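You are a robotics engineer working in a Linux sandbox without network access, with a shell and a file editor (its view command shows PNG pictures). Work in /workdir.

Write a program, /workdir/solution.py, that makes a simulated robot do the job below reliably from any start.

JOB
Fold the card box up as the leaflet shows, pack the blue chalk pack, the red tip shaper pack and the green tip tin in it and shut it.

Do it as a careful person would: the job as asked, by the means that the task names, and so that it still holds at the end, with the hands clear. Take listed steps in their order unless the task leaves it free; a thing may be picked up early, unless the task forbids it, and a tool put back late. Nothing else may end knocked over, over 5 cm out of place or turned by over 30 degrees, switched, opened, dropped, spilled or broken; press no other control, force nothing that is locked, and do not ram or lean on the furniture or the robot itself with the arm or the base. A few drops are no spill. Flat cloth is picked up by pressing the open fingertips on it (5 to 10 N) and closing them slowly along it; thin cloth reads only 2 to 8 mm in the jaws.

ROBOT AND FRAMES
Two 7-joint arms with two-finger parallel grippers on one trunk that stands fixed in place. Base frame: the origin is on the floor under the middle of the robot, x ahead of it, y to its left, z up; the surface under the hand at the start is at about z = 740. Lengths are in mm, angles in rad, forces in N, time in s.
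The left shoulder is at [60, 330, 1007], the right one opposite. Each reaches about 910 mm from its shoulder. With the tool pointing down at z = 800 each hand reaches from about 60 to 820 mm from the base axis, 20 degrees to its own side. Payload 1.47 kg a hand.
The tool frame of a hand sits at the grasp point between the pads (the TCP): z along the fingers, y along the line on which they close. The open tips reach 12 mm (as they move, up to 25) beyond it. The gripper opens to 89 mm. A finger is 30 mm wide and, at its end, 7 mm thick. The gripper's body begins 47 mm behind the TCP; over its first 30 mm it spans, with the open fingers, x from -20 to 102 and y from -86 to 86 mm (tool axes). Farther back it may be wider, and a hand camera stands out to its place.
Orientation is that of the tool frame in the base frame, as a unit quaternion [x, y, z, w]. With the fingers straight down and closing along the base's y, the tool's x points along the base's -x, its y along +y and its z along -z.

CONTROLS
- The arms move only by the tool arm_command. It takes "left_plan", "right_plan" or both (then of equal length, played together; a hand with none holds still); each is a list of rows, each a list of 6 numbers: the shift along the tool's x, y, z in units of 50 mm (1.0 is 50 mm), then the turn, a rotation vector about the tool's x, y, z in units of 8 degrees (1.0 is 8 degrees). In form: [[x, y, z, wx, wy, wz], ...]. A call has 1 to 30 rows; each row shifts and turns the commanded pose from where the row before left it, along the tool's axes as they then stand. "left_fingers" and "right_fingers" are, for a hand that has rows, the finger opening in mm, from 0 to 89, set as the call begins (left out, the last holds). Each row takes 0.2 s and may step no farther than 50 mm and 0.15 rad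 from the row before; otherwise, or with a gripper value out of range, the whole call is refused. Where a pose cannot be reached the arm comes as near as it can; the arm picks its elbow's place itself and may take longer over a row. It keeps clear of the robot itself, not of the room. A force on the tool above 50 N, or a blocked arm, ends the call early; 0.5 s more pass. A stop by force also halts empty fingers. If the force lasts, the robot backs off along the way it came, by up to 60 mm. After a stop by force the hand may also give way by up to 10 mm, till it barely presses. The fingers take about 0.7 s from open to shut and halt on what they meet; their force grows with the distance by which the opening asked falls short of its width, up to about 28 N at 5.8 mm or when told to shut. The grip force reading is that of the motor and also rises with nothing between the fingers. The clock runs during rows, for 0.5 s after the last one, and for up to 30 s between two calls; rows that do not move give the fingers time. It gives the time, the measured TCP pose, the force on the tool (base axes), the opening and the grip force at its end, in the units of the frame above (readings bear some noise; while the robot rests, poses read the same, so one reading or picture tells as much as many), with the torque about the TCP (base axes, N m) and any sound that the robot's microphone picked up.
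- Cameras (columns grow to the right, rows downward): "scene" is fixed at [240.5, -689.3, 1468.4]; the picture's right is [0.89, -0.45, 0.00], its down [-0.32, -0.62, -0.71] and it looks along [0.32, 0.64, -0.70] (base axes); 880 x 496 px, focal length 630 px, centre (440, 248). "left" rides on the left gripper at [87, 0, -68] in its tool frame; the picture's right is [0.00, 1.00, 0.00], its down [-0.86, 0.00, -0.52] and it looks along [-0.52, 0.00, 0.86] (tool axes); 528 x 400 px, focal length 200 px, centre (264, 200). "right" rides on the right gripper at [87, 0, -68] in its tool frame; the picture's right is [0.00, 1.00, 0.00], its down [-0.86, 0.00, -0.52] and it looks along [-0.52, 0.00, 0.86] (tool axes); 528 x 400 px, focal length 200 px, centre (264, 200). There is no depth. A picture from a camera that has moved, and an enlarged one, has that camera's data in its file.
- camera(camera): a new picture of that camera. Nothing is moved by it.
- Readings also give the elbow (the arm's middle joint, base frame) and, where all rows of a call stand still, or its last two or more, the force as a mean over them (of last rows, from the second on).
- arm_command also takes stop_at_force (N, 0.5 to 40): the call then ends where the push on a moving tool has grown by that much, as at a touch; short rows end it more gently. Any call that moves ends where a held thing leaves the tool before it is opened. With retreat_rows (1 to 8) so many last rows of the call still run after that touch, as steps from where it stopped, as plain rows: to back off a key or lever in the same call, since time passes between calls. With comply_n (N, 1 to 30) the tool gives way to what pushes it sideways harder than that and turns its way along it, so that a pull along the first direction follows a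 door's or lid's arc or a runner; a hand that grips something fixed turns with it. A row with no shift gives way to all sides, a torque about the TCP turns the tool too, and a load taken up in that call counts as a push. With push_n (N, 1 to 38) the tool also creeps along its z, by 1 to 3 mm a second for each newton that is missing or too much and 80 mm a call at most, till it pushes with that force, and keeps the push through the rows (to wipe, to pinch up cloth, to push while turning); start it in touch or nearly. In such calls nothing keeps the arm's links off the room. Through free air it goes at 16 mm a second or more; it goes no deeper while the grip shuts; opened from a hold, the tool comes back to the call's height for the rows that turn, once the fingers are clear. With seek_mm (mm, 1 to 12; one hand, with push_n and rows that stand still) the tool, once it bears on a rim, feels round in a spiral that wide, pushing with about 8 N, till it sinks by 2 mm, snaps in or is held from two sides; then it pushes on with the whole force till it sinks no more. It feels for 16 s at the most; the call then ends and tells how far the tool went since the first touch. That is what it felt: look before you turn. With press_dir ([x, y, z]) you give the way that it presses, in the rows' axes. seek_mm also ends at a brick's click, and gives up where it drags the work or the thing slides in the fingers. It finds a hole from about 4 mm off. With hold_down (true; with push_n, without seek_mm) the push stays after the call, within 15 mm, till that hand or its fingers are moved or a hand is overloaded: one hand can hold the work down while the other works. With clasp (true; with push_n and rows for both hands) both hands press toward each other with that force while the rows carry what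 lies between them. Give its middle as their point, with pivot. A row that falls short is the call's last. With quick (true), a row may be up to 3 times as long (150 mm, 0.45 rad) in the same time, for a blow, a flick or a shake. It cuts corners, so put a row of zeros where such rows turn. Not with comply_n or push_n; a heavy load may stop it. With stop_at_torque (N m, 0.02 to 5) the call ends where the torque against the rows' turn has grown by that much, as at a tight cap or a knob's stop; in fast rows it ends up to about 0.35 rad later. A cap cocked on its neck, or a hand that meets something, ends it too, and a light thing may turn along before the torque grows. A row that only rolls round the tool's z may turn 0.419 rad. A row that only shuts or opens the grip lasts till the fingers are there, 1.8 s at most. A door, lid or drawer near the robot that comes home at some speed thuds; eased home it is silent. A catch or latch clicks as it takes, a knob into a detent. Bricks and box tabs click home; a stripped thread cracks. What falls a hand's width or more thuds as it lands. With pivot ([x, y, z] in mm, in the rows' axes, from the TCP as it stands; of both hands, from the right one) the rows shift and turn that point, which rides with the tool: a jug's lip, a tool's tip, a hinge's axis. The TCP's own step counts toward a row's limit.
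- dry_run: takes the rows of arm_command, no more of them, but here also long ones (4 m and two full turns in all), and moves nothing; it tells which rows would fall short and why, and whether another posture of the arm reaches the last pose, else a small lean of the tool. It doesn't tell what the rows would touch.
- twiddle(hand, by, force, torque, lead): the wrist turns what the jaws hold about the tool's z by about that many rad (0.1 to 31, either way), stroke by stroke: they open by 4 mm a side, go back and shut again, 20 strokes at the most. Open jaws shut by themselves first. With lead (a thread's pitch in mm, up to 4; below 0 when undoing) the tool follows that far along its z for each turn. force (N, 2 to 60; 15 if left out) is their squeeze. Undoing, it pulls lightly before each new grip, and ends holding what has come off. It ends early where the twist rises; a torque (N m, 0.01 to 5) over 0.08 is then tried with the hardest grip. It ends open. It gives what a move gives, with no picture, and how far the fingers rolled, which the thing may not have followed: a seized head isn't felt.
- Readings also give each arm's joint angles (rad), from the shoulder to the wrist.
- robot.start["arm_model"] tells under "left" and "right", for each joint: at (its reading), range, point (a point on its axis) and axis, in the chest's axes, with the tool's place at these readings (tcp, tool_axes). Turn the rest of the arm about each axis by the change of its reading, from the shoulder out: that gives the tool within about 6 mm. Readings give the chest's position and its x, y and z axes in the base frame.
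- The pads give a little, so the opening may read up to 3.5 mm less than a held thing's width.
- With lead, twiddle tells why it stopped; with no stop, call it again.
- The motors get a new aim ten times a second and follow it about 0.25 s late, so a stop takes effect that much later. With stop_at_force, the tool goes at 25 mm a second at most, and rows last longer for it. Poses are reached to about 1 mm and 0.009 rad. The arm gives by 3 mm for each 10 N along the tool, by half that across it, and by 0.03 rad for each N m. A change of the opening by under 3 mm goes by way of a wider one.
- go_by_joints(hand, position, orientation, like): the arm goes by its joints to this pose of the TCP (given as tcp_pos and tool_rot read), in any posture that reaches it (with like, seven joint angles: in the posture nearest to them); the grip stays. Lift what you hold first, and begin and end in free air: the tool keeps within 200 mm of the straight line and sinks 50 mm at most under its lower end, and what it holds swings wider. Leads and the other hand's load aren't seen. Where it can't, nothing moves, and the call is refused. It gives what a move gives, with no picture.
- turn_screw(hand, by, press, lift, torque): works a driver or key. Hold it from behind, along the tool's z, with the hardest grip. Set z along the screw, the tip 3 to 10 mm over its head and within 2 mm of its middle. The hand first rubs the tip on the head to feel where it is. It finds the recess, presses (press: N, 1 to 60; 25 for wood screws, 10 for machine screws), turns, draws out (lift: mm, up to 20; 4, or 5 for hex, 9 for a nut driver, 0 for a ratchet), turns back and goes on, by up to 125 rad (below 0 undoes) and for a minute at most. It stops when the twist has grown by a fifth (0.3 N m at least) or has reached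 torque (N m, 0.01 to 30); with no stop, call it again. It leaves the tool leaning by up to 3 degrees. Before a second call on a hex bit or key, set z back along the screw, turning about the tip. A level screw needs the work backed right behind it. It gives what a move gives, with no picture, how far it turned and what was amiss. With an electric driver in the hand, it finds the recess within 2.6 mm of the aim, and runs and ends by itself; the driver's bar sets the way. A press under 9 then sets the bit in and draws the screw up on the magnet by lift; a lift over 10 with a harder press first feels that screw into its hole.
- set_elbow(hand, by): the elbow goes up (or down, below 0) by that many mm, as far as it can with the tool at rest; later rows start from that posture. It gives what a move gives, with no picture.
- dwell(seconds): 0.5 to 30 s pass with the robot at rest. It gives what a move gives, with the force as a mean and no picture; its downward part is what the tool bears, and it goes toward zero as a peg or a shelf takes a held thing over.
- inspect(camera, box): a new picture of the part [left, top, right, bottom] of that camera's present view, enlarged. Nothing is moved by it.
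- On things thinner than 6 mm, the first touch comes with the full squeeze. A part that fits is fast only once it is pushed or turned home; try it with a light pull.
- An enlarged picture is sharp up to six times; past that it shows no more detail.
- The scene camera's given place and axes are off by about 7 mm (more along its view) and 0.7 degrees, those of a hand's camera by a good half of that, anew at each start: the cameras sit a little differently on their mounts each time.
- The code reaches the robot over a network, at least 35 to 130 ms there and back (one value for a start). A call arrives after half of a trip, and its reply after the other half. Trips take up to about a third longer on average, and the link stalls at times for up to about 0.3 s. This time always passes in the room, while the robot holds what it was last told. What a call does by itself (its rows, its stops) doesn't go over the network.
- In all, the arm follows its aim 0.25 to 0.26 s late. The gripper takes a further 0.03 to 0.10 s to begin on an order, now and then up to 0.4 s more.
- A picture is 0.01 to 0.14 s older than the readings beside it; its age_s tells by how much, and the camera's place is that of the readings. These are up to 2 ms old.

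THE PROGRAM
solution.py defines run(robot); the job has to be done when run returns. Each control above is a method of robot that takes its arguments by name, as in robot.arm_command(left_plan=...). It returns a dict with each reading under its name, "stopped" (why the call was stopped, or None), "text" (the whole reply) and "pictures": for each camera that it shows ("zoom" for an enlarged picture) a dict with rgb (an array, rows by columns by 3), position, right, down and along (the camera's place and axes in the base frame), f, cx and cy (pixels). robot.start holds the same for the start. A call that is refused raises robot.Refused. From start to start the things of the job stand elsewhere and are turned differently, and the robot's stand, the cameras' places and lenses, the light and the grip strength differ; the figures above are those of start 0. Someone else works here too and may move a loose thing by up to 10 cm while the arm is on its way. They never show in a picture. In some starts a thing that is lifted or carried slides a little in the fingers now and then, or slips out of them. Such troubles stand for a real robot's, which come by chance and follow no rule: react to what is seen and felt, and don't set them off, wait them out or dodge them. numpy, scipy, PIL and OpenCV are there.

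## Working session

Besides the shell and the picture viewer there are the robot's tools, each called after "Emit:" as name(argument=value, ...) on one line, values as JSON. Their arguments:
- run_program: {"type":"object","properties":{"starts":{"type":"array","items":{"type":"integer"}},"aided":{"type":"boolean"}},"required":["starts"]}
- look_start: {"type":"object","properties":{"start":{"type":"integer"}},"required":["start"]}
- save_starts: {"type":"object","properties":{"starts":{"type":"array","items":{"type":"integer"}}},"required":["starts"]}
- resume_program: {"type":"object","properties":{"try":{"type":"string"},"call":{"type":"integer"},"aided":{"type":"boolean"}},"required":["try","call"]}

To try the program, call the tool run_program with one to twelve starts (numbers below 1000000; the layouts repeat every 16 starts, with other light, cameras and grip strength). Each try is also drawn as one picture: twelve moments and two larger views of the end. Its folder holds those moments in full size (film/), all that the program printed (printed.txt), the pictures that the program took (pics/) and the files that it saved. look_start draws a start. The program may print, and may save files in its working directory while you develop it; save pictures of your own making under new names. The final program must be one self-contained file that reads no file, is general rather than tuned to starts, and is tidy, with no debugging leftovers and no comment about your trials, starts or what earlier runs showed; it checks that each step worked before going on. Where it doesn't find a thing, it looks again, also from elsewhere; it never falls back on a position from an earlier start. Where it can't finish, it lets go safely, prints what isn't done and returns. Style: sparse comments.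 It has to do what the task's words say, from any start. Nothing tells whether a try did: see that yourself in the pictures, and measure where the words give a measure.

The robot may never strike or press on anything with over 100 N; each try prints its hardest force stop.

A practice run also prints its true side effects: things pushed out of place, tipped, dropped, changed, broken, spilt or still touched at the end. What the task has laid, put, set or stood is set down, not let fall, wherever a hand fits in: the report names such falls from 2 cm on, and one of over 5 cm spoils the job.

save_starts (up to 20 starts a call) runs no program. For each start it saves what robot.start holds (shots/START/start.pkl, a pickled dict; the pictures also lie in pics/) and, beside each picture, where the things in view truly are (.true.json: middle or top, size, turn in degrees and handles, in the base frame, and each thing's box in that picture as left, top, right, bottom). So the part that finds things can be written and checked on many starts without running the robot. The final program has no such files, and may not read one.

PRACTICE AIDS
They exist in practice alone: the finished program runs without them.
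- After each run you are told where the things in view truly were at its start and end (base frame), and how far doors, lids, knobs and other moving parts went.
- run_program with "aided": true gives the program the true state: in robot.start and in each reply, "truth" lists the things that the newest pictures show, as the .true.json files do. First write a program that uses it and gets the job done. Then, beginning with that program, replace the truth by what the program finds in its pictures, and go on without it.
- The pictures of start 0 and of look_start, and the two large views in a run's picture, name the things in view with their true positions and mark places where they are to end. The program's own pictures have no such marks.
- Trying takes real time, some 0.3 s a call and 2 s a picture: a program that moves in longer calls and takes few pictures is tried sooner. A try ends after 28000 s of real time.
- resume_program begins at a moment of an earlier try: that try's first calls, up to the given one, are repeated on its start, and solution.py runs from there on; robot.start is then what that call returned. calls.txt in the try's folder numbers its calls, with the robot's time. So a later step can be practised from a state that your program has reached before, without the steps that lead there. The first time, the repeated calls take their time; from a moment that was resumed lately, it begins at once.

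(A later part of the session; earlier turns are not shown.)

Emit:
run_program(starts=[0,1,6,12], aided=true)

```text
start 0: the program ran to its end; ended at 877 s after 448 calls; force stops 1, the hardest at 50 N; side effects: none; picture: runs/041_start0/film.png
truly, at the start (base frame, mm): card box middle [521.0, -88.0, 741.0], turned 36.0 degrees; blue chalk pack middle [609.0, 143.0, 752.0], turned 163.0 degrees; card box inside top [520.0, -86.0, 743.0], turned 36.0 degrees; red tip shaper pack middle [686.0, 60.0, 750.0], turned -17.0 degrees; green tip tin middle [413.0, -307.0, 749.0], turned -142.0 degrees; card box right lid wing middle [498.0, 111.0, 741.0], turned to 0.0 degrees (shut 90.0, open 0.0); card box lid flap middle [374.0, 114.0, 741.0], turned to 0.0 degrees (shut 90.0, open 0.0); card box lid middle [420.0, 51.0, 741.0], turned to -0.0 degrees (shut 90.0, open 0.0); card box right back ear middle [557.0, 47.0, 741.0], turned to 0.0 degrees (shut 90.0, open 0.0); card box back wall middle [469.0, -16.0, 741.0], turned to -0.0 degrees (shut 90.0, open 0.0); card box left lid wing middle [339.0, -5.0, 741.0], turned to 0.0 degrees (shut 90.0, open 0.0); card box left front ear middle [487.0, -224.0, 741.0], turned to -0.0 degrees (shut 90.0, open 0.0); card box left side middle [434.0, -151.0, 741.0], turned to 0.0 degrees (shut 90.0, open 0.0); card box left back ear middle [382.0, -81.0, 741.0], turned to 0.0 degrees (shut 90.0, open 0.0); card box right side middle [609.0, -24.0, 741.0], turned to 0.0 degrees (shut 90.0, open 0.0); card box front wall middle [573.0, -159.0, 741.0], turned to -0.0 degrees (shut 90.0, open 0.0)
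truly, at the end (base frame, mm): card box inside top [471.0, -10.0, 743.0], turned -88.0 degrees; card box right side middle [472.0, -96.0, 763.0], turned to 90.2 degrees (shut 90.0, open 0.0); card box right lid wing middle [477.0, -89.0, 765.0], turned to 100.3 degrees (shut 90.0, open 0.0); card box left side middle [466.0, 76.0, 763.0], turned to 90.1 degrees (shut 90.0, open 0.0); card box left lid wing middle [472.0, 68.0, 765.0], turned to 103.1 degrees (shut 90.0, open 0.0); card box lid middle [476.0, -10.0, 781.0], turned to 95.7 degrees (shut 90.0, open 0.0); card box back wall middle [537.0, -8.0, 763.0], turned to 87.3 degrees (shut 90.0, open 0.0); card box wall top middle [406.0, -12.0, 785.0], turned to 81.5 degrees (shut 90.0, open 0.0); card box inner wall middle [409.0, -12.0, 764.0], turned to 97.5 degrees (shut 90.0, open 0.0); card box lid flap middle [414.0, -12.0, 761.0], turned to 83.8 degrees (shut 90.0, open 0.0); card box front wall middle [402.0, -12.0, 763.0], turned to 89.4 degrees (shut 90.0, open 0.0); screw-on tip middle [536.0, -525.0, 755.0], turned -90.0 degrees; tip parts board middle [558.0, -550.0, 747.0], turned -90.0 degrees
truly, parts that move: card box right lid wing turns from 90 (shut) to 0 (open) degrees: 0 at the start, -0.9 to 172 on the way, 100.3 at the end; card box lid flap turns from 90 (shut) to 0 (open) degrees: 0 at the start, 0 to 107.3 on the way, 83.8 at the end; card box lid turns from 90 (shut) to 0 (open) degrees: -0 at the start, -0.4 to 95.7 on the way, 95.7 at the end; card box right back ear turns from 90 (shut) to 0 (open) degrees: 0 at the start, -78.9 to 153.5 on the way, 89.4 at the end; card box back wall turns from 90 (shut) to 0 (open) degrees: -0 at the start, -1.2 to 90.6 on the way, 87.3 at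 the end; card box left lid wing turns from 90 (shut) to 0 (open) degrees: 0 at the start, -0.1 to 172 on the way, 103.1 at the end; card box left front ear turns from 90 (shut) to 0 (open) degrees: -0 at the start, -78.9 to 147.9 on the way, 89.6 at the end; card box left side turns from 90 (shut) to 0 (open) degrees: 0 at the start, -0.1 to 160.8 on the way, 90.1 at the end
end step 10 calls 448 t 877s real 893s

start 1: the program ran to its end; ended at 364 s after 177 calls; force stops 0; side effects: none; picture: runs/041_start1/film.png
truly, at the start (base frame, mm): card box middle [654.0, 9.0, 741.0], turned 154.0 degrees; blue chalk pack middle [467.0, 137.0, 752.0], turned -106.0 degrees; card box inside top [653.0, 7.0, 743.0], turned 154.0 degrees; red tip shaper pack middle [665.0, 334.0, 750.0], turned -111.0 degrees; green tip tin middle [456.0, 57.0, 749.0], turned -151.0 degrees; card box right lid wing middle [490.0, -105.0, 741.0], turned to 0.0 degrees (shut 90.0, open 0.0); card box lid flap middle [545.0, -216.0, 741.0], turned to 0.0 degrees (shut 90.0, open 0.0); card box lid middle [579.0, -146.0, 741.0], turned to -0.0 degrees (shut 90.0, open 0.0); card box right back ear middle [518.0, -23.0, 741.0], turned to 0.0 degrees (shut 90.0, open 0.0); card box right front ear middle [596.0, 137.0, 741.0], turned to -0.0 degrees (shut 90.0, open 0.0); card box back wall middle [615.0, -71.0, 741.0], turned to -0.0 degrees (shut 90.0, open 0.0); card box left lid wing middle [666.0, -191.0, 741.0], turned to 0.0 degrees (shut 90.0, open 0.0); card box right side middle [556.0, 56.0, 741.0], turned to 0.0 degrees (shut 90.0, open 0.0); screw-on tip middle [586.0, -375.0, 755.0], turned -90.0 degrees; card box inner wall middle [714.0, 132.0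, 741.0], turned to 0.0 degrees (shut 90.0, open 0.0); card box left back ear middle [713.0, -117.0, 741.0], turned to 0.0 degrees (shut 90.0, open 0.0)
truly, at the end (base frame, mm): card box middle [456.0, 7.0, 741.0], turned -92.0 degrees; blue chalk pack middle [444.0, 252.0, 752.0], turned -106.0 degrees; card box inside top [458.0, 7.0, 743.0], turned -92.0 degrees; red tip shaper pack middle [665.0, 334.0, 750.0], turned -111.0 degrees; green tip tin middle [528.0, 268.0, 749.0], turned -151.0 degrees; card box right back ear middle [532.0, -102.0, 761.0], turned to -44.8 degrees (shut 90.0, open 0.0); card box right side middle [452.0, -81.0, 763.0], turned to 84.5 degrees (shut 90.0, open 0.0); card box left back ear middle [548.0, 110.0, 750.0], turned to 0.8 degrees (shut 90.0, open 0.0); card box left side middle [461.0, 114.0, 749.0], turned to 21.1 degrees (shut 90.0, open 0.0); card box left front ear middle [377.0, 111.0, 766.0], turned to 42.9 degrees (shut 90.0, open 0.0); card box right front ear middle [369.0, -97.0, 761.0], turned to -44.7 degrees (shut 90.0, open 0.0); card box right lid wing middle [626.0, -98.0, 742.0], turned to 0.0 degrees (shut 90.0, open 0.0); card box left lid wing middle [634.0, 98.0, 742.0], turned to 0.1 degrees (shut 90.0, open 0.0); card box back wall middle [544.0, 4.0, 742.0], turned to 0.1 degrees (shut 90.0, open 0.0); screw-on tip middle [586.0, -375.0, 755.0], turned -90.0 degrees; cracked ferrule middle [633.0, -375.0, 759.0], turned -90.0 degrees
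truly, parts that move: card box right lid wing turns from 90 (shut) to 0 (open) degrees: 0 at the start, 0 to 0 on the way, 0 at the end; card box lid flap turns from 90 (shut) to 0 (open) degrees: 0 at the start, 0 to 0.1 on the way, 0.1 at the end; card box lid turns from 90 (shut) to 0 (open) degrees: -0 at the start, -0.3 to 0.1 on the way, -0.1 at the end; card box right back ear turns from 90 (shut) to 0 (open) degrees: 0 at the start, -78.9 to 0.1 on the way, -44.8 at the end; card box right front ear turns from 90 (shut) to 0 (open) degrees: -0 at the start, -78.9 to 0.9 on the way, -44.7 at the end; card box back wall turns from 90 (shut) to 0 (open) degrees: -0 at the start, -0.1 to 0.6 on the way, 0.1 at the end; card box left lid wing turns from 90 (shut) to 0 (open) degrees: 0 at the start, 0 to 0.2 on the way, 0.1 at the end; card box right side turns from 90 (shut) to 0 (open) degrees: 0 at the start, -0.1 to 160.8 on the way, 84.5 at the end
FAILED 2 raise the sides it did not stay as it should call 173
end step 2 calls 177 t 364s real 406s

start 6: the program ran to its end; ended at 741 s after 435 calls; force stops 4, the hardest at 52 N; side effects: none; picture: runs/041_start6/film.png
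truly, at the start (base frame, mm): card box middle [566.0, -58.0, 741.0], turned -103.0 degrees; blue chalk pack middle [668.0, 206.0, 752.0], turned -4.0 degrees; card box inside top [568.0, -58.0, 743.0], turned -103.0 degrees; red tip shaper pack middle [778.0, 88.0, 750.0], turned 54.0 degrees; green tip tin middle [532.0, -228.0, 749.0], turned -62.0 degrees; card box right front ear middle [454.0, -142.0, 741.0], turned to -0.0 degrees (shut 90.0, open 0.0); card box right side middle [542.0, -163.0, 741.0], turned to 0.0 degrees (shut 90.0, open 0.0); card box wall top middle [456.0, -32.0, 741.0], turned to -0.0 degrees (shut 90.0, open 0.0); card box front wall middle [480.0, -38.0, 741.0], turned to -0.0 degrees (shut 90.0, open 0.0); card box inner wall middle [432.0, -26.0, 741.0], turned to 0.0 degrees (shut 90.0, open 0.0); card box left front ear middle [503.0, 68.0, 741.0], turned to -0.0 degrees (shut 90.0, open 0.0); card box right back ear middle [627.0, -183.0, 741.0], turned to 0.0 degrees (shut 90.0, open 0.0); card box left side middle [591.0, 47.0, 741.0], turned to 0.0 degrees (shut 90.0, open 0.0); card box back wall middle [652.0, -78.0, 741.0], turned to -0.0 degrees (shut 90.0, open 0.0); card box right lid wing middle [713.0, -193.0, 741.0], turned to 0.0 degrees (shut 90.0, open 0.0); card box left back ear middle [677.0, 27.0, 741.0], turned to 0.0 degrees (shut 90.0, open 0.0)
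truly, at the end (base frame, mm): card box middle [581.0, -194.0, 758.0], turned 1.0 degrees; blue chalk pack middle [667.0, 207.0, 752.0], turned -5.0 degrees; card box inside top [581.0, -192.0, 759.0], turned 1.0 degrees; red tip shaper pack middle [561.0, 224.0, 750.0], turned 60.0 degrees; green tip tin middle [534.0, -228.0, 749.0], turned -66.0 degrees; card box inner wall middle [583.0, -300.0, 830.0], turned to -6.7 degrees (shut 90.0, open 0.0); card box wall top middle [583.0, -285.0, 811.0], turned to 0.4 degrees (shut 90.0, open 0.0); card box front wall middle [583.0, -271.0, 790.0], turned to 44.2 degrees (shut 90.0, open 0.0); card box left front ear middle [524.0, -253.0, 792.0], turned to 88.3 degrees (shut 90.0, open 0.0); card box right front ear middle [641.0, -251.0, 791.0], turned to 88.4 degrees (shut 90.0, open 0.0); card box left side middle [496.0, -190.0, 779.0], turned to 92.1 degrees (shut 90.0, open 0.0); card box right side middle [667.0, -188.0, 778.0], turned to 92.1 degrees (shut 90.0, open 0.0); card box lid flap middle [579.0, 53.0, 761.0], turned to 1.3 degrees (shut 90.0, open 0.0); card box left back ear middle [481.0, -109.0, 762.0], turned to -34.0 degrees (shut 90.0, open 0.0); card box lid middle [579.0, -25.0, 750.0], turned to 9.7 degrees (shut 90.0, open 0.0); card box back wall middle [580.0, -107.0, 743.0], turned to 10.3 degrees (shut 90.0, open 0.0)
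truly, parts that move: card box right front ear turns from 90 (shut) to 0 (open) degrees: -0 at the start, -78.9 to 147.2 on the way, 88.4 at the end; card box right side turns from 90 (shut) to 0 (open) degrees: 0 at the start, 0 to 160.7 on the way, 92.1 at the end; card box wall top turns from 90 (shut) to 0 (open) degrees: -0 at the start, -10.7 to 18.8 on the way, 0.4 at the end; card box front wall turns from 90 (shut) to 0 (open) degrees: -0 at the start, -2.6 to 90.8 on the way, 44.2 at the end; card box inner wall turns from 90 (shut) to 0 (open) degrees: 0 at the start, -30.7 to 34.4 on the way, -6.7 at the end; card box left front ear turns from 90 (shut) to 0 (open) degrees: -0 at the start, -78.9 to 139.3 on the way, 88.3 at the end; card box right back ear turns from 90 (shut) to 0 (open) degrees: 0 at the start, -78.9 to 0.1 on the way, -44.9 at the end; card box left side turns from 90 (shut) to 0 (open) degrees: 0 at the start, -0.1 to 161 on the way, 92.1 at the end
FAILED 5 lock the front wall it did not stay as it should call 430
end step 5 calls 435 t 741s real 770s

start 12: the program ran to its end; ended at 577 s after 318 calls; force stops 5, the hardest at 50 N; side effects: none; picture: runs/041_start12/film.png
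truly, at the start (base frame, mm): card box middle [390.0, 30.0, 741.0], turned -95.0 degrees; blue chalk pack middle [337.0, 241.0, 752.0], turned 83.0 degrees; card box inside top [392.0, 30.0, 743.0], turned -95.0 degrees; red tip shaper pack middle [619.0, 190.0, 750.0], turned 16.0 degrees; green tip tin middle [412.0, -214.0, 749.0], turned 47.0 degrees; card box right back ear middle [467.0, -86.0, 741.0], turned to 0.0 degrees (shut 90.0, open 0.0); card box right side middle [380.0, -78.0, 741.0], turned to 0.0 degrees (shut 90.0, open 0.0); card box left side middle [400.0, 138.0, 741.0], turned to 0.0 degrees (shut 90.0, open 0.0); card box right lid wing middle [554.0, -84.0, 741.0], turned to 0.0 degrees (shut 90.0, open 0.0); card box left back ear middle [488.0, 129.0, 741.0], turned to 0.0 degrees (shut 90.0, open 0.0); card box left front ear middle [311.0, 146.0, 741.0], turned to -0.0 degrees (shut 90.0, open 0.0); card box right front ear middle [290.0, -69.0, 741.0], turned to -0.0 degrees (shut 90.0, open 0.0); card box back wall middle [478.0, 22.0, 741.0], turned to -0.0 degrees (shut 90.0, open 0.0); card box lid middle [561.0, 14.0, 741.0], turned to -0.0 degrees (shut 90.0, open 0.0); card box left lid wing middle [573.0, 111.0, 741.0], turned to 0.0 degrees (shut 90.0, open 0.0); card box front wall middle [302.0, 38.0, 741.0], turned to -0.0 degrees (shut 90.0, open 0.0)
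truly, at the end (base frame, mm): card box middle [542.0, -164.0, 741.0], turned 2.0 degrees; blue chalk pack middle [337.0, 241.0, 752.0], turned 83.0 degrees; card box inside top [542.0, -163.0, 743.0], turned 2.0 degrees; red tip shaper pack middle [553.0, 242.0, 750.0], turned 16.0 degrees; green tip tin middle [412.0, -214.0, 749.0], turned 47.0 degrees; card box inner wall middle [544.0, -239.0, 795.0], turned to 33.9 degrees (shut 90.0, open 0.0); card box wall top middle [545.0, -257.0, 779.0], turned to 56.2 degrees (shut 90.0, open 0.0); card box lid flap middle [535.0, 81.0, 782.0], turned to 1.2 degrees (shut 90.0, open 0.0); card box right front ear middle [602.0, -227.0, 762.0], turned to 88.4 degrees (shut 90.0, open 0.0); card box front wall middle [544.0, -244.0, 759.0], turned to 51.7 degrees (shut 90.0, open 0.0); card box left front ear middle [485.0, -230.0, 762.0], turned to 88.4 degrees (shut 90.0, open 0.0); card box right side middle [628.0, -162.0, 763.0], turned to 91.8 degrees (shut 90.0, open 0.0); card box lid middle [537.0, 5.0, 762.0], turned to 7.2 degrees (shut 90.0, open 0.0); card box right lid wing middle [635.0, 10.0, 763.0], turned to 0.6 degrees (shut 90.0, open 0.0); card box left side middle [456.0, -167.0, 763.0], turned to 91.8 degrees (shut 90.0, open 0.0); card box right back ear middle [643.0, -81.0, 763.0], turned to -44.9 degrees (shut 90.0, open 0.0)
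truly, parts that move: card box right back ear turns from 90 (shut) to 0 (open) degrees: 0 at the start, -78.9 to 0.1 on the way, -44.9 at the end; card box right side turns from 90 (shut) to 0 (open) degrees: 0 at the start, 0 to 160.9 on the way, 91.8 at the end; card box left side turns from 90 (shut) to 0 (open) degrees: 0 at the start, -0.1 to 160.8 on the way, 91.8 at the end; card box right lid wing turns from 90 (shut) to 0 (open) degrees: 0 at the start, 0 to 0.7 on the way, 0.6 at the end; card box left back ear turns from 90 (shut) to 0 (open) degrees: 0 at the start, -78.9 to 1.5 on the way, -44.9 at the end; card box left front ear turns from 90 (shut) to 0 (open) degrees: -0 at the start, -78.9 to 147.8 on the way, 88.4 at the end; card box right front ear turns from 90 (shut) to 0 (open) degrees: -0 at the start, -78.9 to 146 on the way, 88.4 at the end; card box back wall turns from 90 (shut) to 0 (open) degrees: -0 at the start, -0.1 to 39.7 on the way, 7 at the end
FAILED 5 lock the front wall a hand could not get to its place call 314
end step 5 calls 318 t 577s real 654s
```

```bash
cd /workdir; for s in 0 1 6 12; do echo "== $s"; grep -E "^(LOOK|SURVEY|STEP)|none|STOP.*(50|block|over)|short|REFUSED" runs/041_start$s/log.txt | cut -c1-210; done
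```

```text
== 0
STEP 0 find the blank and the things
THING 13 gree n=8 none
SURVEY edge 348.55717100813786 [0.1, 1.1, 0.8]
STEP 1 lay the blank out
LOOK 58 0.97 (89,522,127) err(0.8,0.5,0.8) 0.4s
63 104s drag<lay_out: R(153,616,28) F(1,1,1) w0 L(-110,555,27) F(-0,-0,1) w0 STOP row 8 (left hand): the force on the tool passed its limit at 50  | b(-18,4,-18)
LOOK 68 0.99 (96,505,109) err(1.1,0.8,0.8) 0.6s
LOOK 78 0.83 (86,422,53) err(0.9,0.2,0.4) 0.8s
LOOK 88 0.86 (34,387,16) err(0.6,-0.7,0.2) 0.9s
LOOK 98 0.82 (8,388,3) err(0.1,-0.6,0.4) 0.6s
STEP 2 raise the sides
LOOK 119 0.83 (9,392,3) err(0.5,-0.2,0.8) RS=86/84 RFE=-46/-45 RBE=-46/-45 2.9s
LOOK 140 0.82 (9,395,4) err(0.2,0.5,0.8) LS=85/82 LFE=-58/-45 LBE=-50/-45 3.0s
STEP 3 fold the front ears in
LOOK 161 0.87 (10,397,4) err(0.9,1.0,0.6) RS=94/92 RFE=82/84 2.0s
LOOK 181 0.81 (8,399,4) err(0.4,0.7,0.7) LS=95/92 LFE=86/86 2.3s
STEP 4 raise the front wall
LOOK 193 0.77 (8,464,1) err(0.5,0.7,0.3) 0.7s
LOOK 211 0.84 (11,466,2) err(1.0,-0.0,0.6) FW=42/41 1.1s
STEP 5 lock the front wall
LOOK 248 0.83 (12,469,1) err(0.2,1.3,0.4) FW=89/89 WT=84/80 IW=95/99 1.4s
STEP 6 fold the back ears in
LOOK 264 0.85 (12,469,2) err(0.3,0.5,0.5) RBE=92/90 1.7s
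LOOK 281 0.82 (13,471,1) err(0.4,0.6,0.5) LBE=88/90 1.7s
STEP 7 raise the back wall
LOOK 302 0.81 (13,470,-0) err(0.5,0.9,-0.0) BW=49/46 LID=16/19 1.3s
STEP 8 fold the lid's wings and flap
LOOK 325 0.78 (16,472,-0) err(0.9,1.3,-0.0) RW=98/103 1.5s
LOOK 354 0.71 (10,474,-1) err(-0.7,2.0,-0.6) LW=92/104 FL=65/59 1.8s
STEP 9 pack the things
LOOK 374 0.83 (11,472,-0) err(-0.3,0.5,-0.4) 0.5s
LOOK 394 0.79 (10,472,-0) err(-0.7,0.9,-0.3) 0.6s
LOOK 408 0.81 (10,472,-0) err(-0.8,0.6,-0.3) 0.6s
LOOK 430 0.80 (10,472,-0) err(-0.6,0.6,-0.3) 0.4s
STEP 10 shut the lid
LOOK 448 0.93 (11,469,2) err(0.5,0.3,0.3) BW=108/87 LID=91/96 FL=86/84 1.6s
== 1
STEP 0 find the blank and the things
SURVEY edge 395.93637648663747 [-1.2, -0.3, 0.4]
STEP 1 lay the blank out
LOOK 51 0.96 (-10,654,-116) err(-1.1,-0.4,0.3) 0.5s
LOOK 61 0.96 (-23,611,-84) err(-2.1,-0.6,0.5) 0.7s
LOOK 70 0.90 (-33,514,-40) err(-0.6,-1.0,-0.3) 0.9s
LOOK 79 0.90 (-20,460,-11) err(-0.2,-0.7,0.7) 0.8s
LOOK 88 0.88 (-8,447,-2) err(0.1,0.1,0.6) 0.5s
STEP 2 raise the sides
LOOK 110 0.90 (-7,450,-3) err(-0.3,-0.4,0.1) RS=87/84 RFE=-46/-45 RBE=-46/-45 2.9s
LOOK 131 0.83 (-8,452,-2) err(-0.5,0.3,0.6) LS=21/20 LFE=40/41 LBE=-6/1 2.5s
LOOK 152 0.91 (-8,455,-2) err(-0.1,0.6,0.7) LS=20/20 LFE=42/43 LBE=2/1 2.9s
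LOOK 173 0.91 (-8,457,-2) err(-0.7,0.5,-0.2) LS=22/21 LFE=42/43 LBE=-4/1 2.9s
== 6
STEP 0 find the blank and the things
SURVEY edge 397.2051731587077 [0.3, 0.4, 0.0]
STEP 1 lay the blank out
LOOK 142 0.93 (58,566,-13) err(0.1,0.1,0.0) 0.5s
LOOK 153 0.96 (-1,452,-1) err(1.2,0.2,0.6) 0.9s
LOOK 164 0.99 (-1,442,-0) err(0.6,-0.1,0.6) 0.7s
STEP 2 raise the sides
LOOK 187 0.97 (-2,444,-1) err(0.8,-0.5,-0.0) RS=83/82 RFE=-46/-45 RBE=-46/-45 2.4s
LOOK 211 0.94 (-3,446,0) err(-0.1,-0.6,0.0) LS=84/82 LFE=-44/-45 LBE=-50/-45 2.5s
STEP 3 fold the front ears in
LOOK 234 0.99 (-1,449,-0) err(0.9,0.2,-0.1) RS=93/92 RFE=82/85 1.9s
LOOK 255 0.97 (-3,452,0) err(0.2,-0.2,0.1) LS=93/92 LFE=82/81 1.7s
STEP 4 raise the front wall
LOOK 268 0.90 (-3,507,-1) err(-0.0,0.2,0.7) 0.5s
LOOK 282 0.97 (-0,522,-2) err(0.5,-0.2,0.4) 0.6s
LOOK 301 0.89 (0,524,-2) err(0.4,-0.8,0.5) FW=41/40 1.0s
STEP 5 lock the front wall
LOOK 313 0.95 (4,491,-1) err(0.6,-0.1,0.4) 0.6s
337 583s snap<lock_front: R(0,-70,94) F(0,-2,0) w3 STOP row 1 (right hand): the force on the tool passed its limit at 50 | LS=85 FW=80 WT=-1 IW=-3 BW=0 b(3,17,0)
338 584s snap<lock_front: R(-1,-62,92) F(0,-0,-0) w3 STOP row 1 (right hand): the force on the tool passed its limit at 50 | LFE=87 FW=74 WT=0 IW=0 b(2,29,0,t1)
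339 585s snap<lock_front: R(-3,-63,88) F(-1,-1,0) w3 STOP row 1 (right hand): the force on the tool passed its limit at 50 | FW=70 WT=2 IW=2 b(2,31,0)
346 REFUSED go_by_joints it found no way there; nothing moved
351 REFUSED go_by_joints it found no way there; nothing moved
LOOK 354 0.14 (138,505,74) err(18.0,-45.0,-16.2) LFE=81/88 LBE=-45/-30 FW=98/41 WT=1/6 IW=24/13 LID=-0/16 6.7s
359 615s hold<lock_front: L(-25,45,37) F(0,1,3) w0 STOP row 4 (left hand): the force on the tool changed by as much as w | LBE=-50 RBE=-51 FW=32 IW=6 BW=25 LID=24 b(-1,-23,0,t50)
LOOK 395 0.41 (165,550,89) err(-8.4,-1.3,0.1) LBE=-30/-40 FW=5/-2 WT=6/4 IW=-6/9 BW=3/11 7.2s
LOOK 430 0.25 (197,584,91) err(-7.8,3.7,0.5) LBE=-40/-34 FW=102/44 WT=84/0 IW=95/-1 BW=11/20 LID=11/18 6.2s
== 12
STEP 0 find the blank and the things
SURVEY edge 248.93822593700153 [0.9, 0.1, 0.0]
STEP 1 lay the blank out
LOOK 37 0.89 (-29,390,-5) err(1.0,0.2,0.1) 0.4s
LOOK 47 0.96 (-2,298,-1) err(1.4,-0.1,0.3) 0.7s
STEP 2 raise the sides
LOOK 71 0.97 (-1,299,-1) err(0.7,0.2,0.1) RS=83/82 RFE=-46/-45 RBE=-42/-45 2.8s
LOOK 97 0.91 (-0,302,0) err(0.6,-0.3,0.3) LS=84/82 LFE=-42/-45 LBE=-42/-45 2.8s
STEP 3 fold the front ears in
LOOK 118 0.97 (2,303,0) err(1.7,0.2,0.3) RS=92/92 RFE=84/85 2.0s
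LOOK 138 0.94 (-0,305,0) err(0.8,0.4,0.4) LS=92/92 LFE=84/86 2.0s
STEP 4 raise the front wall
LOOK 150 0.94 (1,363,-1) err(0.7,0.3,0.1) 0.8s
LOOK 168 0.91 (2,365,-1) err(1.2,-0.4,0.2) FW=44/42 1.1s
STEP 5 lock the front wall
LOOK 181 0.83 (2,447,-3) err(-0.4,-0.6,0.2) 0.9s
LOOK 195 0.92 (3,464,-3) err(1.0,0.1,-0.0) 0.5s
220 416s snap<lock_front: R(-1,-69,91) F(1,-2,-0) w4 STOP row 1 (right hand): the force on the tool passed its limit at 50 | LS=90 b(4,10,0)
221 417s snap<lock_front: R(-3,-66,87) F(1,-2,-0) w4 STOP row 1 (right hand): the force on the tool passed its limit at 50 | FW=80 WT=-2 IW=-3 b(4,19,0)
222 418s snap<lock_front: R(-3,-65,84) F(1,-1,1) w4 STOP row 1 (right hand): the force on the tool passed its limit at 50 | b(4,20,0)
223 419s snap<lock_front: R(-5,-64,78) F(0,-1,1) w3 STOP row 1 (right hand): the force on the tool passed its limit at 50 | b(4,20,0)
LOOK 235 0.09 (130,452,57) err(-7.5,-78.5,-33.1) FW=97/47 WT=84/2 IW=95/2 BW=0/14 LID=-0/14 6.2s
266 495s home<lock_front: R(157,22,140) F(2,-1,1) w3 STOP row 5 (left hand): the force on the tool passed its limit at 50  | LFE=116 RFE=116 LBE=-69 RBE=-69 FW=56 WT=-4 IW=-2 BW=28 b(10,-15,3,t30)
LOOK 276 0.57 (162,541,93) err(0.1,0.2,-0.2) FW=50/52 WT=2/0 IW=-1/-1 BW=14/6 7.0s
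LOOK 314 0.91 (165,542,92) err(0.8,0.1,-0.0) FW=70/52 WT=84/56 IW=143/34 1.7s
```

```bash
cd /workdir; sed -n '/^LOOK 110/,/^LOOK 131/p' runs/041_start1/log.txt | cut -c1-150 | head -14; echo; sed -n '/^LOOK 313/,/^33[89]/p' runs/041_start6/log.txt | cut -c1-150;  echo; sed -n '/^LOOK 195/,/^220/p' runs/041_start12/log.txt | cut -c1-150 | tail -20; echo; sed -n '/^LOOK 211/,/^LOOK 248/p' runs/041_start0/log.txt | cut -c1-150 | head -32 | tail -28
```

```text
LOOK 110 0.90 (-7,450,-3) err(-0.3,-0.4,0.1) RS=87/84 RFE=-46/-45 RBE=-46/-45 2.9s
111 206s hold<raise_sides: R(25,46,100) F(-1,-1,0) w0 | b(0,0,0)
112 207s hold<raise_sides: R(26,47,38) F(0,0,1) w0 | b(0,0,0)
113 208s hold<raise_sides: R(25,48,31) F(-0,-0,1) w0 STOP row 5 (right hand): the force on the tool changed by as much as  | b(0,0,0)
114 211s hold<raise_sides: R(24,49,30) F(8,-10,32) w0 | b(-1,2,0)
115 213s scoop<raise_sides: L(-113,-83,101) F(-0,0,0) w80 | b(-1,2,0)
116 215s scoop<raise_sides: L(-103,-82,18) F(-0,0,0) w80 | b(-2,3,0)
117 219s scoop<raise_sides: L(-48,-83,62) F(-0,0,1) w80 | LS=31 LFE=83 b(-2,4,0)
118 221s scoop<raise_sides: L(-101,-83,106) F(-0,-1,-0) w80 | LS=20 LFE=42 b(-2,4,0)
119 222s crease<raise_sides: L(-137,-14,90) F(1,1,-0) w0 | b(-2,4,0)
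120 226s crease<raise_sides: L(-74,-16,46) F(-0,-1,-1) w0 | b(-2,4,0)
121 233s crease<raise_sides: L(-65,-14,26) F(-7,-8,22) w0 | b(-2,5,0)
122 240s crease<raise_sides: L(-65,-13,26) F(-7,-6,22) w0 | b(-2,5,0)
123 241s crease<raise_sides: L(-74,-16,37) F(-1,0,0) w0 | b(-2,5,0)

LOOK 313 0.95 (4,491,-1) err(0.6,-0.1,0.4) 0.6s
314 546s hold<lock_front: L(-24,48,98) F(0,1,1) w0 | b(0,0,0)
315 547s hold<lock_front: L(-26,47,102) F(1,1,1) w0 | b(0,0,0)
316 548s hold<lock_front: L(-24,47,36) F(-0,-0,-0) w0 | b(0,0,0)
317 550s hold<lock_front: L(-24,45,31) F(-1,-1,1) w0 STOP row 4 (left hand): the force on the tool changed by as much as w | b(0,0,0)
318 552s hold<lock_front: L(-23,48,30) F(-6,-10,31) w0 | b(1,3,0)
319 556s roll<lock_front: R(-1,-181,94) F(1,-1,0) w45 | b(2,4,0)
320 560s roll<lock_front: R(1,-108,90) F(-0,0,-1) w45 | FW=48 b(2,4,0)
321 563s roll<lock_front: R(1,-66,65) F(-0,-3,0) w46 | LFE=87 RFE=88 FW=74 b(2,5,0)
322 564s roll<lock_front: R(1,-68,60) F(-1,-3,1) w36 | b(2,5,0)
323 565s roll<lock_front: R(1,-65,51) F(0,-4,1) w36 | FW=69 b(2,5,0)
324 566s roll<lock_front: R(1,-59,48) F(1,-4,6) w36 | FW=71 WT=4 IW=3 b(2,6,0)
325 567s roll<lock_front: R(1,-53,46) F(3,-4,11) w36 | FW=78 WT=5 IW=5 b(2,6,0)
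326 568s roll<lock_front: R(0,-58,45) F(5,-5,17) w18 | LFE=89 FW=85 WT=-1 IW=-2 b(2,6,0)
327 570s grip<roll: R(-0,-60,44) F(5,-9,19) w4 | LFE=91 RFE=92 FW=91 WT=-2 IW=-12 b(2,7,0)
328 571s roll<lock_front: R(-0,-60,44) F(3,-3,9) w4 | b(2,7,0)
329 572s roll<lock_front: R(-0,-60,44) F(-4,-1,4) w4 | b(2,7,0)
330 573s roll<lock_front: R(-0,-60,44) F(-3,1,-3) w4 | RFE=90 b(2,7,0)
331 574s roll<lock_front: R(0,-60,48) F(-2,2,-4) w4 | LFE=89 FW=89 BW=2 b(3,7,0,t2)
332 574s roll<lock_front: R(0,-60,50) F(-2,1,-4) w4 | b(3,7,0,t2)
333 576s roll<lock_front: R(1,-60,44) F(-0,3,1) w4 | b(3,7,0)
334 578s grip<roll: R(0,-62,45) F(-0,-2,4) w24 | FW=80 WT=4 IW=3 b(3,7,0)
335 580s roll<lock_front: R(1,-77,98) F(0,-0,0) w24 | LFE=87 RFE=88 FW=73 b(3,7,0)
336 582s snap<lock_front: R(1,-72,97) F(4,-3,7) w3 | LFE=90 FW=89 WT=-6 IW=-8 b(3,7,0)
337 583s snap<lock_front: R(0,-70,94) F(0,-2,0) w3 STOP row 1 (right hand): the force on the tool passed its limit at 50 | LS=85 FW=80 WT=-1 IW=-3 BW=
338 584s snap<lock_front: R(-1,-62,92) F(0,-0,-0) w3 STOP row 1 (right hand): the force on the tool passed its limit at 50 | LFE=87 FW=74 WT=0 IW=0 b(

201 385s hold<lock_front: L(-22,49,30) F(-6,-11,31) w0 | b(2,3,-1)
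202 389s roll<lock_front: R(1,-182,95) F(1,-0,0) w44 | b(3,4,-1)
203 393s roll<lock_front: R(-1,-107,89) F(2,-1,2) w47 | FW=63 WT=3 b(3,5,-1)
204 396s roll<lock_front: R(-1,-63,64) F(0,-3,1) w46 | LFE=89 RFE=89 FW=78 WT=1 b(4,5,-1)
205 397s roll<lock_front: R(-2,-66,58) F(-1,-3,1) w36 | FW=76 b(4,5,-1)
206 398s roll<lock_front: R(-2,-64,50) F(1,-4,1) w36 | FW=72 b(4,5,-1)
207 399s roll<lock_front: R(-2,-58,48) F(4,-3,9) w36 | FW=75 WT=4 IW=3 b(4,5,0)
208 400s roll<lock_front: R(-2,-51,46) F(1,-2,12) w36 | FW=81 WT=7 IW=6 b(4,6,-1)
209 402s roll<lock_front: R(-2,-57,45) F(5,-4,18) w18 | FW=85 WT=3 IW=2 b(4,6,-1)
210 403s grip<roll: R(-2,-60,44) F(9,-9,20) w4 | LFE=97 RFE=97 FW=91 WT=-2 IW=-10 b(4,6,-1)
211 404s roll<lock_front: R(-2,-60,44) F(2,-6,13) w4 | b(4,6,-1)
212 405s roll<lock_front: R(-2,-60,44) F(2,-5,5) w4 | b(4,6,-1)
213 406s roll<lock_front: R(-2,-60,44) F(-2,-2,-2) w4 | b(4,6,-1)
214 407s roll<lock_front: R(-1,-60,47) F(-2,-0,-3) w4 | LFE=90 RFE=90 b(4,6,0,t1)
215 408s roll<lock_front: R(-1,-59,51) F(-4,-1,-3) w4 | FW=88 BW=3 b(5,7,0,t3)
216 409s roll<lock_front: R(-1,-60,44) F(2,-1,6) w4 | FW=90 BW=0 b(5,7,0)
217 411s grip<roll: R(-1,-60,44) F(-0,-2,1) w24 | FW=78 WT=2 IW=2 b(5,7,0)
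218 413s roll<lock_front: R(-2,-75,96) F(1,-0,1) w24 | FW=74 b(5,7,0)
219 414s snap<lock_front: R(-1,-74,94) F(-2,-2,-0) w4 | FW=86 WT=-4 IW=-6 b(5,7,0)
220 416s snap<lock_front: R(-1,-69,91) F(1,-2,-0) w4 STOP row 1 (right hand): the force on the tool passed its limit at 50 | LS=90 b(4,10,0)

214 413s hold<lock_front: L(-24,47,31) F(0,1,0) w0 STOP row 4 (left hand): the force on the tool changed by as much as w | b(1,-0,0)
215 415s hold<lock_front: L(-23,50,30) F(-7,-10,32) w0 | FW=40 b(3,3,0)
216 420s roll<lock_front: R(-1,-181,96) F(-0,0,-0) w45 | b(3,4,0)
217 424s roll<lock_front: R(0,-107,86) F(1,-1,-2) w45 | LFE=89 RFE=89 FW=82 WT=4 IW=3 b(4,5,0)
218 427s roll<lock_front: R(0,-63,65) F(-0,-1,3) w45 | FW=91 WT=54 IW=13 b(4,5,0)
219 428s roll<lock_front: R(0,-65,58) F(-1,1,4) w36 | FW=85 WT=80 IW=11 b(4,5,0)
220 429s roll<lock_front: R(0,-62,52) F(-0,0,4) w36 | FW=86 WT=97 b(4,5,0)
221 430s roll<lock_front: R(0,-56,45) F(-1,1,4) w36 | IW=27 b(4,5,0)
222 431s roll<lock_front: R(1,-51,42) F(-1,1,4) w36 | IW=36 b(4,5,0)
223 432s roll<lock_front: R(1,-53,40) F(0,7,3) w21 | FW=88 IW=60 b(4,5,0)
224 434s grip<roll: R(1,-53,40) F(-0,7,2) w21 | IW=63 b(4,5,0)
225 435s roll<lock_front: R(1,-53,40) F(-2,10,-3) w21 | WT=95 b(4,5,0)
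226 435s roll<lock_front: R(1,-54,42) F(-1,10,-3) w19 | WT=87 IW=76 b(4,5,0,t1)
227 437s roll<lock_front: R(1,-58,42) F(-1,5,-5) w9 | WT=70 IW=110 b(4,5,0)
228 438s roll<lock_front: R(1,-58,44) F(-1,8,-9) w10 | b(4,5,0,t1)
229 438s roll<lock_front: R(1,-57,46) F(-2,9,-11) w10 | BW=2 b(4,5,0,t2)
230 440s roll<lock_front: R(1,-59,42) F(0,6,-2) w9 | b(4,5,0)
231 442s grip<roll: R(1,-59,42) F(-0,-0,-0) w24 | WT=75 IW=104 BW=1 b(4,5,0)
232 444s roll<lock_front: R(0,-77,98) F(1,-0,-0) w24 | b(4,5,0)
233 445s snap<lock_front: R(0,-73,93) F(0,1,0) w0 | b(4,5,0)
234 446s snap<lock_front: R(-0,-67,76) F(1,-1,-1) w0 | b(4,5,0)
235 447s snap<lock_front: R(-0,-68,69) F(0,-1,4) w0 | WT=79 IW=100 b(4,5,0)
236 448s snap<lock_front: R(-0,-67,69) F(2,-2,9) w0 [heard: click, click] | FW=91 b(4,5,0)
237 448s snap<lock_front: R(-0,-67,69) F(6,-6,19) w0 | b(4,5,0)
238 449s snap<lock_front: R(-0,-67,68) F(8,-7,27) w0 | b(4,6,0)
239 450s snap<lock_front: R(1,-72,100) F(0,0,-0) w0 | b(4,6,0)
240 454s home<lock_front: R(191,53,212) F(0,0,1) w0 | b(4,6,0)
241 455s home<lock_front: R(190,56,210) F(-1,-0,0) w0 | b(4,6,0)
```

```bash
cd /workdir; sed -n '/^STEP 10/,$p' runs/041_start0/log.txt | cut -c1-150 | head -14; echo; sed -n '/^LOOK 58/,/^LOOK 78/p' runs/041_start0/log.txt | cut -c1-200|grep drag; echo; sed -n '/^STEP 1 /,/^LOOK 142/p' runs/041_start6/log.txt | grep -E "THING|carry|grip<pick" | cut -c1-130 | head -60
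```

```text
STEP 10 shut the lid
431 845s tuck<shut: R(-31,-96,112) F(0,0,0) w60 L(-159,181,99) F(0,-0,-2) w73 | b(0,0,0)
432 846s tuck<shut: R(-44,-107,104) F(1,-1,0) w60 L(-157,189,93) F(-1,1,0) w73 | b(0,0,0)
433 849s tuck<shut: R(-44,-90,51) F(0,0,0) w60 L(-64,188,90) F(-0,0,0) w73 | b(0,1,0)
434 851s tuck<shut: L(-62,116,93) F(-1,1,-0) w72 | BW=76 LID=24 b(0,1,0)
435 853s tuck<shut: L(-64,77,94) F(1,1,0) w72 | BW=91 LID=34 b(0,0,0)
436 855s tuck<shut: L(-63,52,71) F(-1,1,0) w72 | LID=63 b(0,0,0)
437 857s tuck<shut: R(-44,-95,92) F(0,0,0) w30 | b(0,0,0)
438 860s tuck<shut: R(-44,-65,74) F(-2,-2,-2) w30 | LID=61 FL=107 b(-1,0,0)
439 863s tuck<shut: L(-63,43,68) F(1,5,8) w73 | BW=86 LID=84 FL=104 b(-2,2,0)
440 864s tuck<shut: R(-46,-93,84) F(-1,0,0) w30 STOP row 1 (left hand): the held thing left the tool; the commanded p | BW=89 LID=88 FL=91 b(-1,-2,2)
441 865s tuck<shut: R(-44,-102,79) F(0,0,0) w30 | b(-1,-2,2)
442 866s tuck<shut: L(-63,36,59) F(-1,1,4) w72 | LID=96 FL=84 b(-1,-2,2)
443 868s tuck<shut: R(-43,-101,135) F(-0,-0,-1) w30 L(-164,35,117) F(-1,0,0) w72 | b(-1,-2,2)

59 96s drag<lay_out: R(93,660,137) F(-1,0,1) w0 L(-119,492,138) F(-0,0,0) w0 | b(0,0,0)
60 97s drag<lay_out: R(97,660,138) F(0,0,-0) w0 L(-119,493,138) F(1,1,-0) w0 | b(0,0,0)
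61 99s drag<lay_out: R(95,660,32) F(-1,0,-1) w0 L(-120,493,29) F(1,0,0) w0 | b(0,0,0)
62 101s drag<lay_out: R(95,662,27) F(1,-6,13) w0 L(-119,494,27) F(-1,-4,13) w0 | b(2,-1,0)
63 104s drag<lay_out: R(153,616,28) F(1,1,1) w0 L(-110,555,27) F(-0,-0,1) w0 STOP row 8 (left hand): the force on the tool passed its limit at 50  | b(-18,4,-18)
64 106s rise<drag: R(152,616,107) F(0,-0,0) w0 L(-110,555,110) F(-1,-0,-1) w0 | b(-18,4,-18)
69 112s drag<lay_out: R(147,634,138) F(1,0,0) w0 L(-110,540,138) F(0,0,0) w0 | b(0,0,0)
70 114s drag<lay_out: R(144,634,31) F(0,-1,-0) w0 L(-112,542,31) F(1,0,0) w0 | b(0,0,0)
71 117s drag<lay_out: R(144,636,27) F(2,-5,13) w0 L(-112,543,27) F(-3,-6,14) w0 | b(2,-1,0)
72 121s drag<lay_out: R(178,396,27) F(2,5,14) w0 L(30,625,27) F(-6,2,13) w0 | b(-72,35,-55)
73 123s rise<drag: R(177,389,101) F(0,0,-0) w0 L(34,622,100) F(-0,-0,0) w0 | b(-75,35,-55)

THING 19 red  n=1 (-90,776,145)  err(-2.0,-1.5,1)
22 45s grip<pick: L(-91,769,26) F(-0,1,-0) w72 | b(-0,-0,-0)
23 49s carry<park: L(-209,562,57) F(0,-0,-0) w72 | b(-0,-0,-0)
24 52s carry<park: L(-207,556,57) F(-1,0,-0) w72 | b(-0,-0,-0)
25 53s carry<park: L(-208,557,56) F(-0,0,-1) w72 | b(-0,-0,-0)
26 56s lower<carry: L(-209,559,26) F(-0,0,0) w72 STOP row 10 (left hand): the force on the tool changed by as much as  | b(-0,-0,-
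THING 30 red  n=1 (-204,566,146)  err(-1.0,-1.5,1)
THING 36 red  n=1 (-194,560,147)  err(8.5,-7.5,2)
39 73s grip<pick: L(-192,560,27) F(0,-1,-0) w34 | b(-0,-0,-0)
40 74s carry<park: L(-203,560,59) F(-1,-0,0) w34 | b(-0,-0,-0)
41 76s carry<park: L(-204,559,60) F(0,0,-1) w34 | b(-0,-0,-0)
42 77s carry<park: L(-204,560,59) F(1,-1,-0) w34 | b(-0,-0,-0)
43 80s lower<carry: L(-203,561,27) F(-1,1,1) w34 STOP row 10 (left hand): the force on the tool changed by as much as  | b(-0,-0,-
THING 47 red  n=1 (-216,567,148)  err(-1.0,-2.0,1)
THING 54 red  n=1 (-216,567,148)  err(-0.5,-2.0,1)
57 97s grip<pick: L(-215,568,28) F(-0,-1,0) w34 | b(-0,-0,-0)
58 98s carry<park: L(-217,567,59) F(1,0,-0) w34 | b(-0,-0,-0)
59 100s carry<park: L(-213,568,59) F(-1,-0,-0) w34 | b(-0,-0,-0)
60 101s carry<park: L(-216,567,60) F(-0,-0,1) w34 | b(-0,-0,-0)
61 104s lower<carry: L(-216,568,28) F(-0,-1,0) w34 STOP row 10 (left hand): the force on the tool changed by as much as  | b(-0,-0
THING 65 red  n=1 (-216,566,149)  err(-0.5,-1.5,1)
THING 71 red  n=1 (-216,566,149)  err(-0.5,-1.5,1)
74 120s grip<pick: L(-215,566,27) F(-0,-0,1) w34 | b(-0,-0,-0)
75 121s carry<park: L(-216,563,59) F(1,1,-1) w34 | b(-0,-0,-0)
76 123s carry<park: L(-215,564,60) F(-0,-0,-1) w34 | b(-0,-0,-0)
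77 124s carry<park: L(-217,564,60) F(-0,-0,-1) w34 | b(-0,-0,-0)
78 126s lower<carry: L(-216,565,27) F(0,-1,0) w34 STOP row 10 (left hand): the force on the tool changed by as much as  | b(-0,-0,
THING 82 red  n=1 (-218,565,149)  err(0.0,-2.0,0)
THING 89 red  n=1 (-219,566,150)  err(-1.0,-1.0,1)
92 144s grip<pick: L(-218,569,29) F(0,1,-1) w34 | b(-0,-0,-0)
93 145s carry<park: L(-220,564,58) F(-0,-0,-1) w34 | b(-0,-0,-0)
94 147s carry<park: L(-220,563,60) F(0,-0,-0) w34 | b(-0,-0,-0)
95 148s carry<park: L(-220,564,59) F(0,-0,-0) w34 | b(-0,-0,-0)
96 151s lower<carry: L(-220,564,29) F(-1,-0,-0) w34 STOP row 10 (left hand): the force on the tool changed by as much as  | b(-0,-
THING 100 red  n=1 (-216,560,151)  err(2.5,-2.5,1)
THING 107 red  n=1 (-220,562,150)  err(-0.5,-1.5,0)
111 168s grip<pick: L(-217,564,27) F(-1,0,0) w34 | b(-0,-0,-0)
112 170s carry<park: L(-220,559,60) F(-0,-0,-0) w34 | b(-0,-0,-0)
113 172s carry<park: L(-220,559,59) F(0,0,-1) w34 | b(-0,-0,-0)
114 173s carry<park: L(-220,560,60) F(1,0,-0) w34 | b(-0,-0,-0)
115 176s lower<carry: L(-220,561,27) F(1,-0,0) w34 STOP row 10 (left hand): the force on the tool changed by as much as  | b(-0,-0
THING 119 red  n=1 (-221,560,150)  err(0.0,-2.0,0)
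THING 124 red  n=1 (-222,560,150)  err(-1.0,-1.5,0)
127 191s grip<pick: L(-222,561,30) F(0,-0,1) w34 | b(-0,-0,-0)
128 192s carry<park: L(-224,561,60) F(0,0,-0) w34 | b(-0,-0,-0)
129 194s carry<park: L(-223,558,58) F(-0,-0,-0) w34 | b(-0,-0,-0)
130 195s carry<park: L(-226,561,60) F(-0,-1,-1) w34 | b(-0,-0,-0)
131 198s lower<carry: L(-225,561,30) F(1,0,0) w34 STOP row 10 (left hand): the force on the tool changed by as much as  | b(-0,-0,
THING 135 red  n=1 (-224,559,150)  err(0.0,-2.0,0)
```

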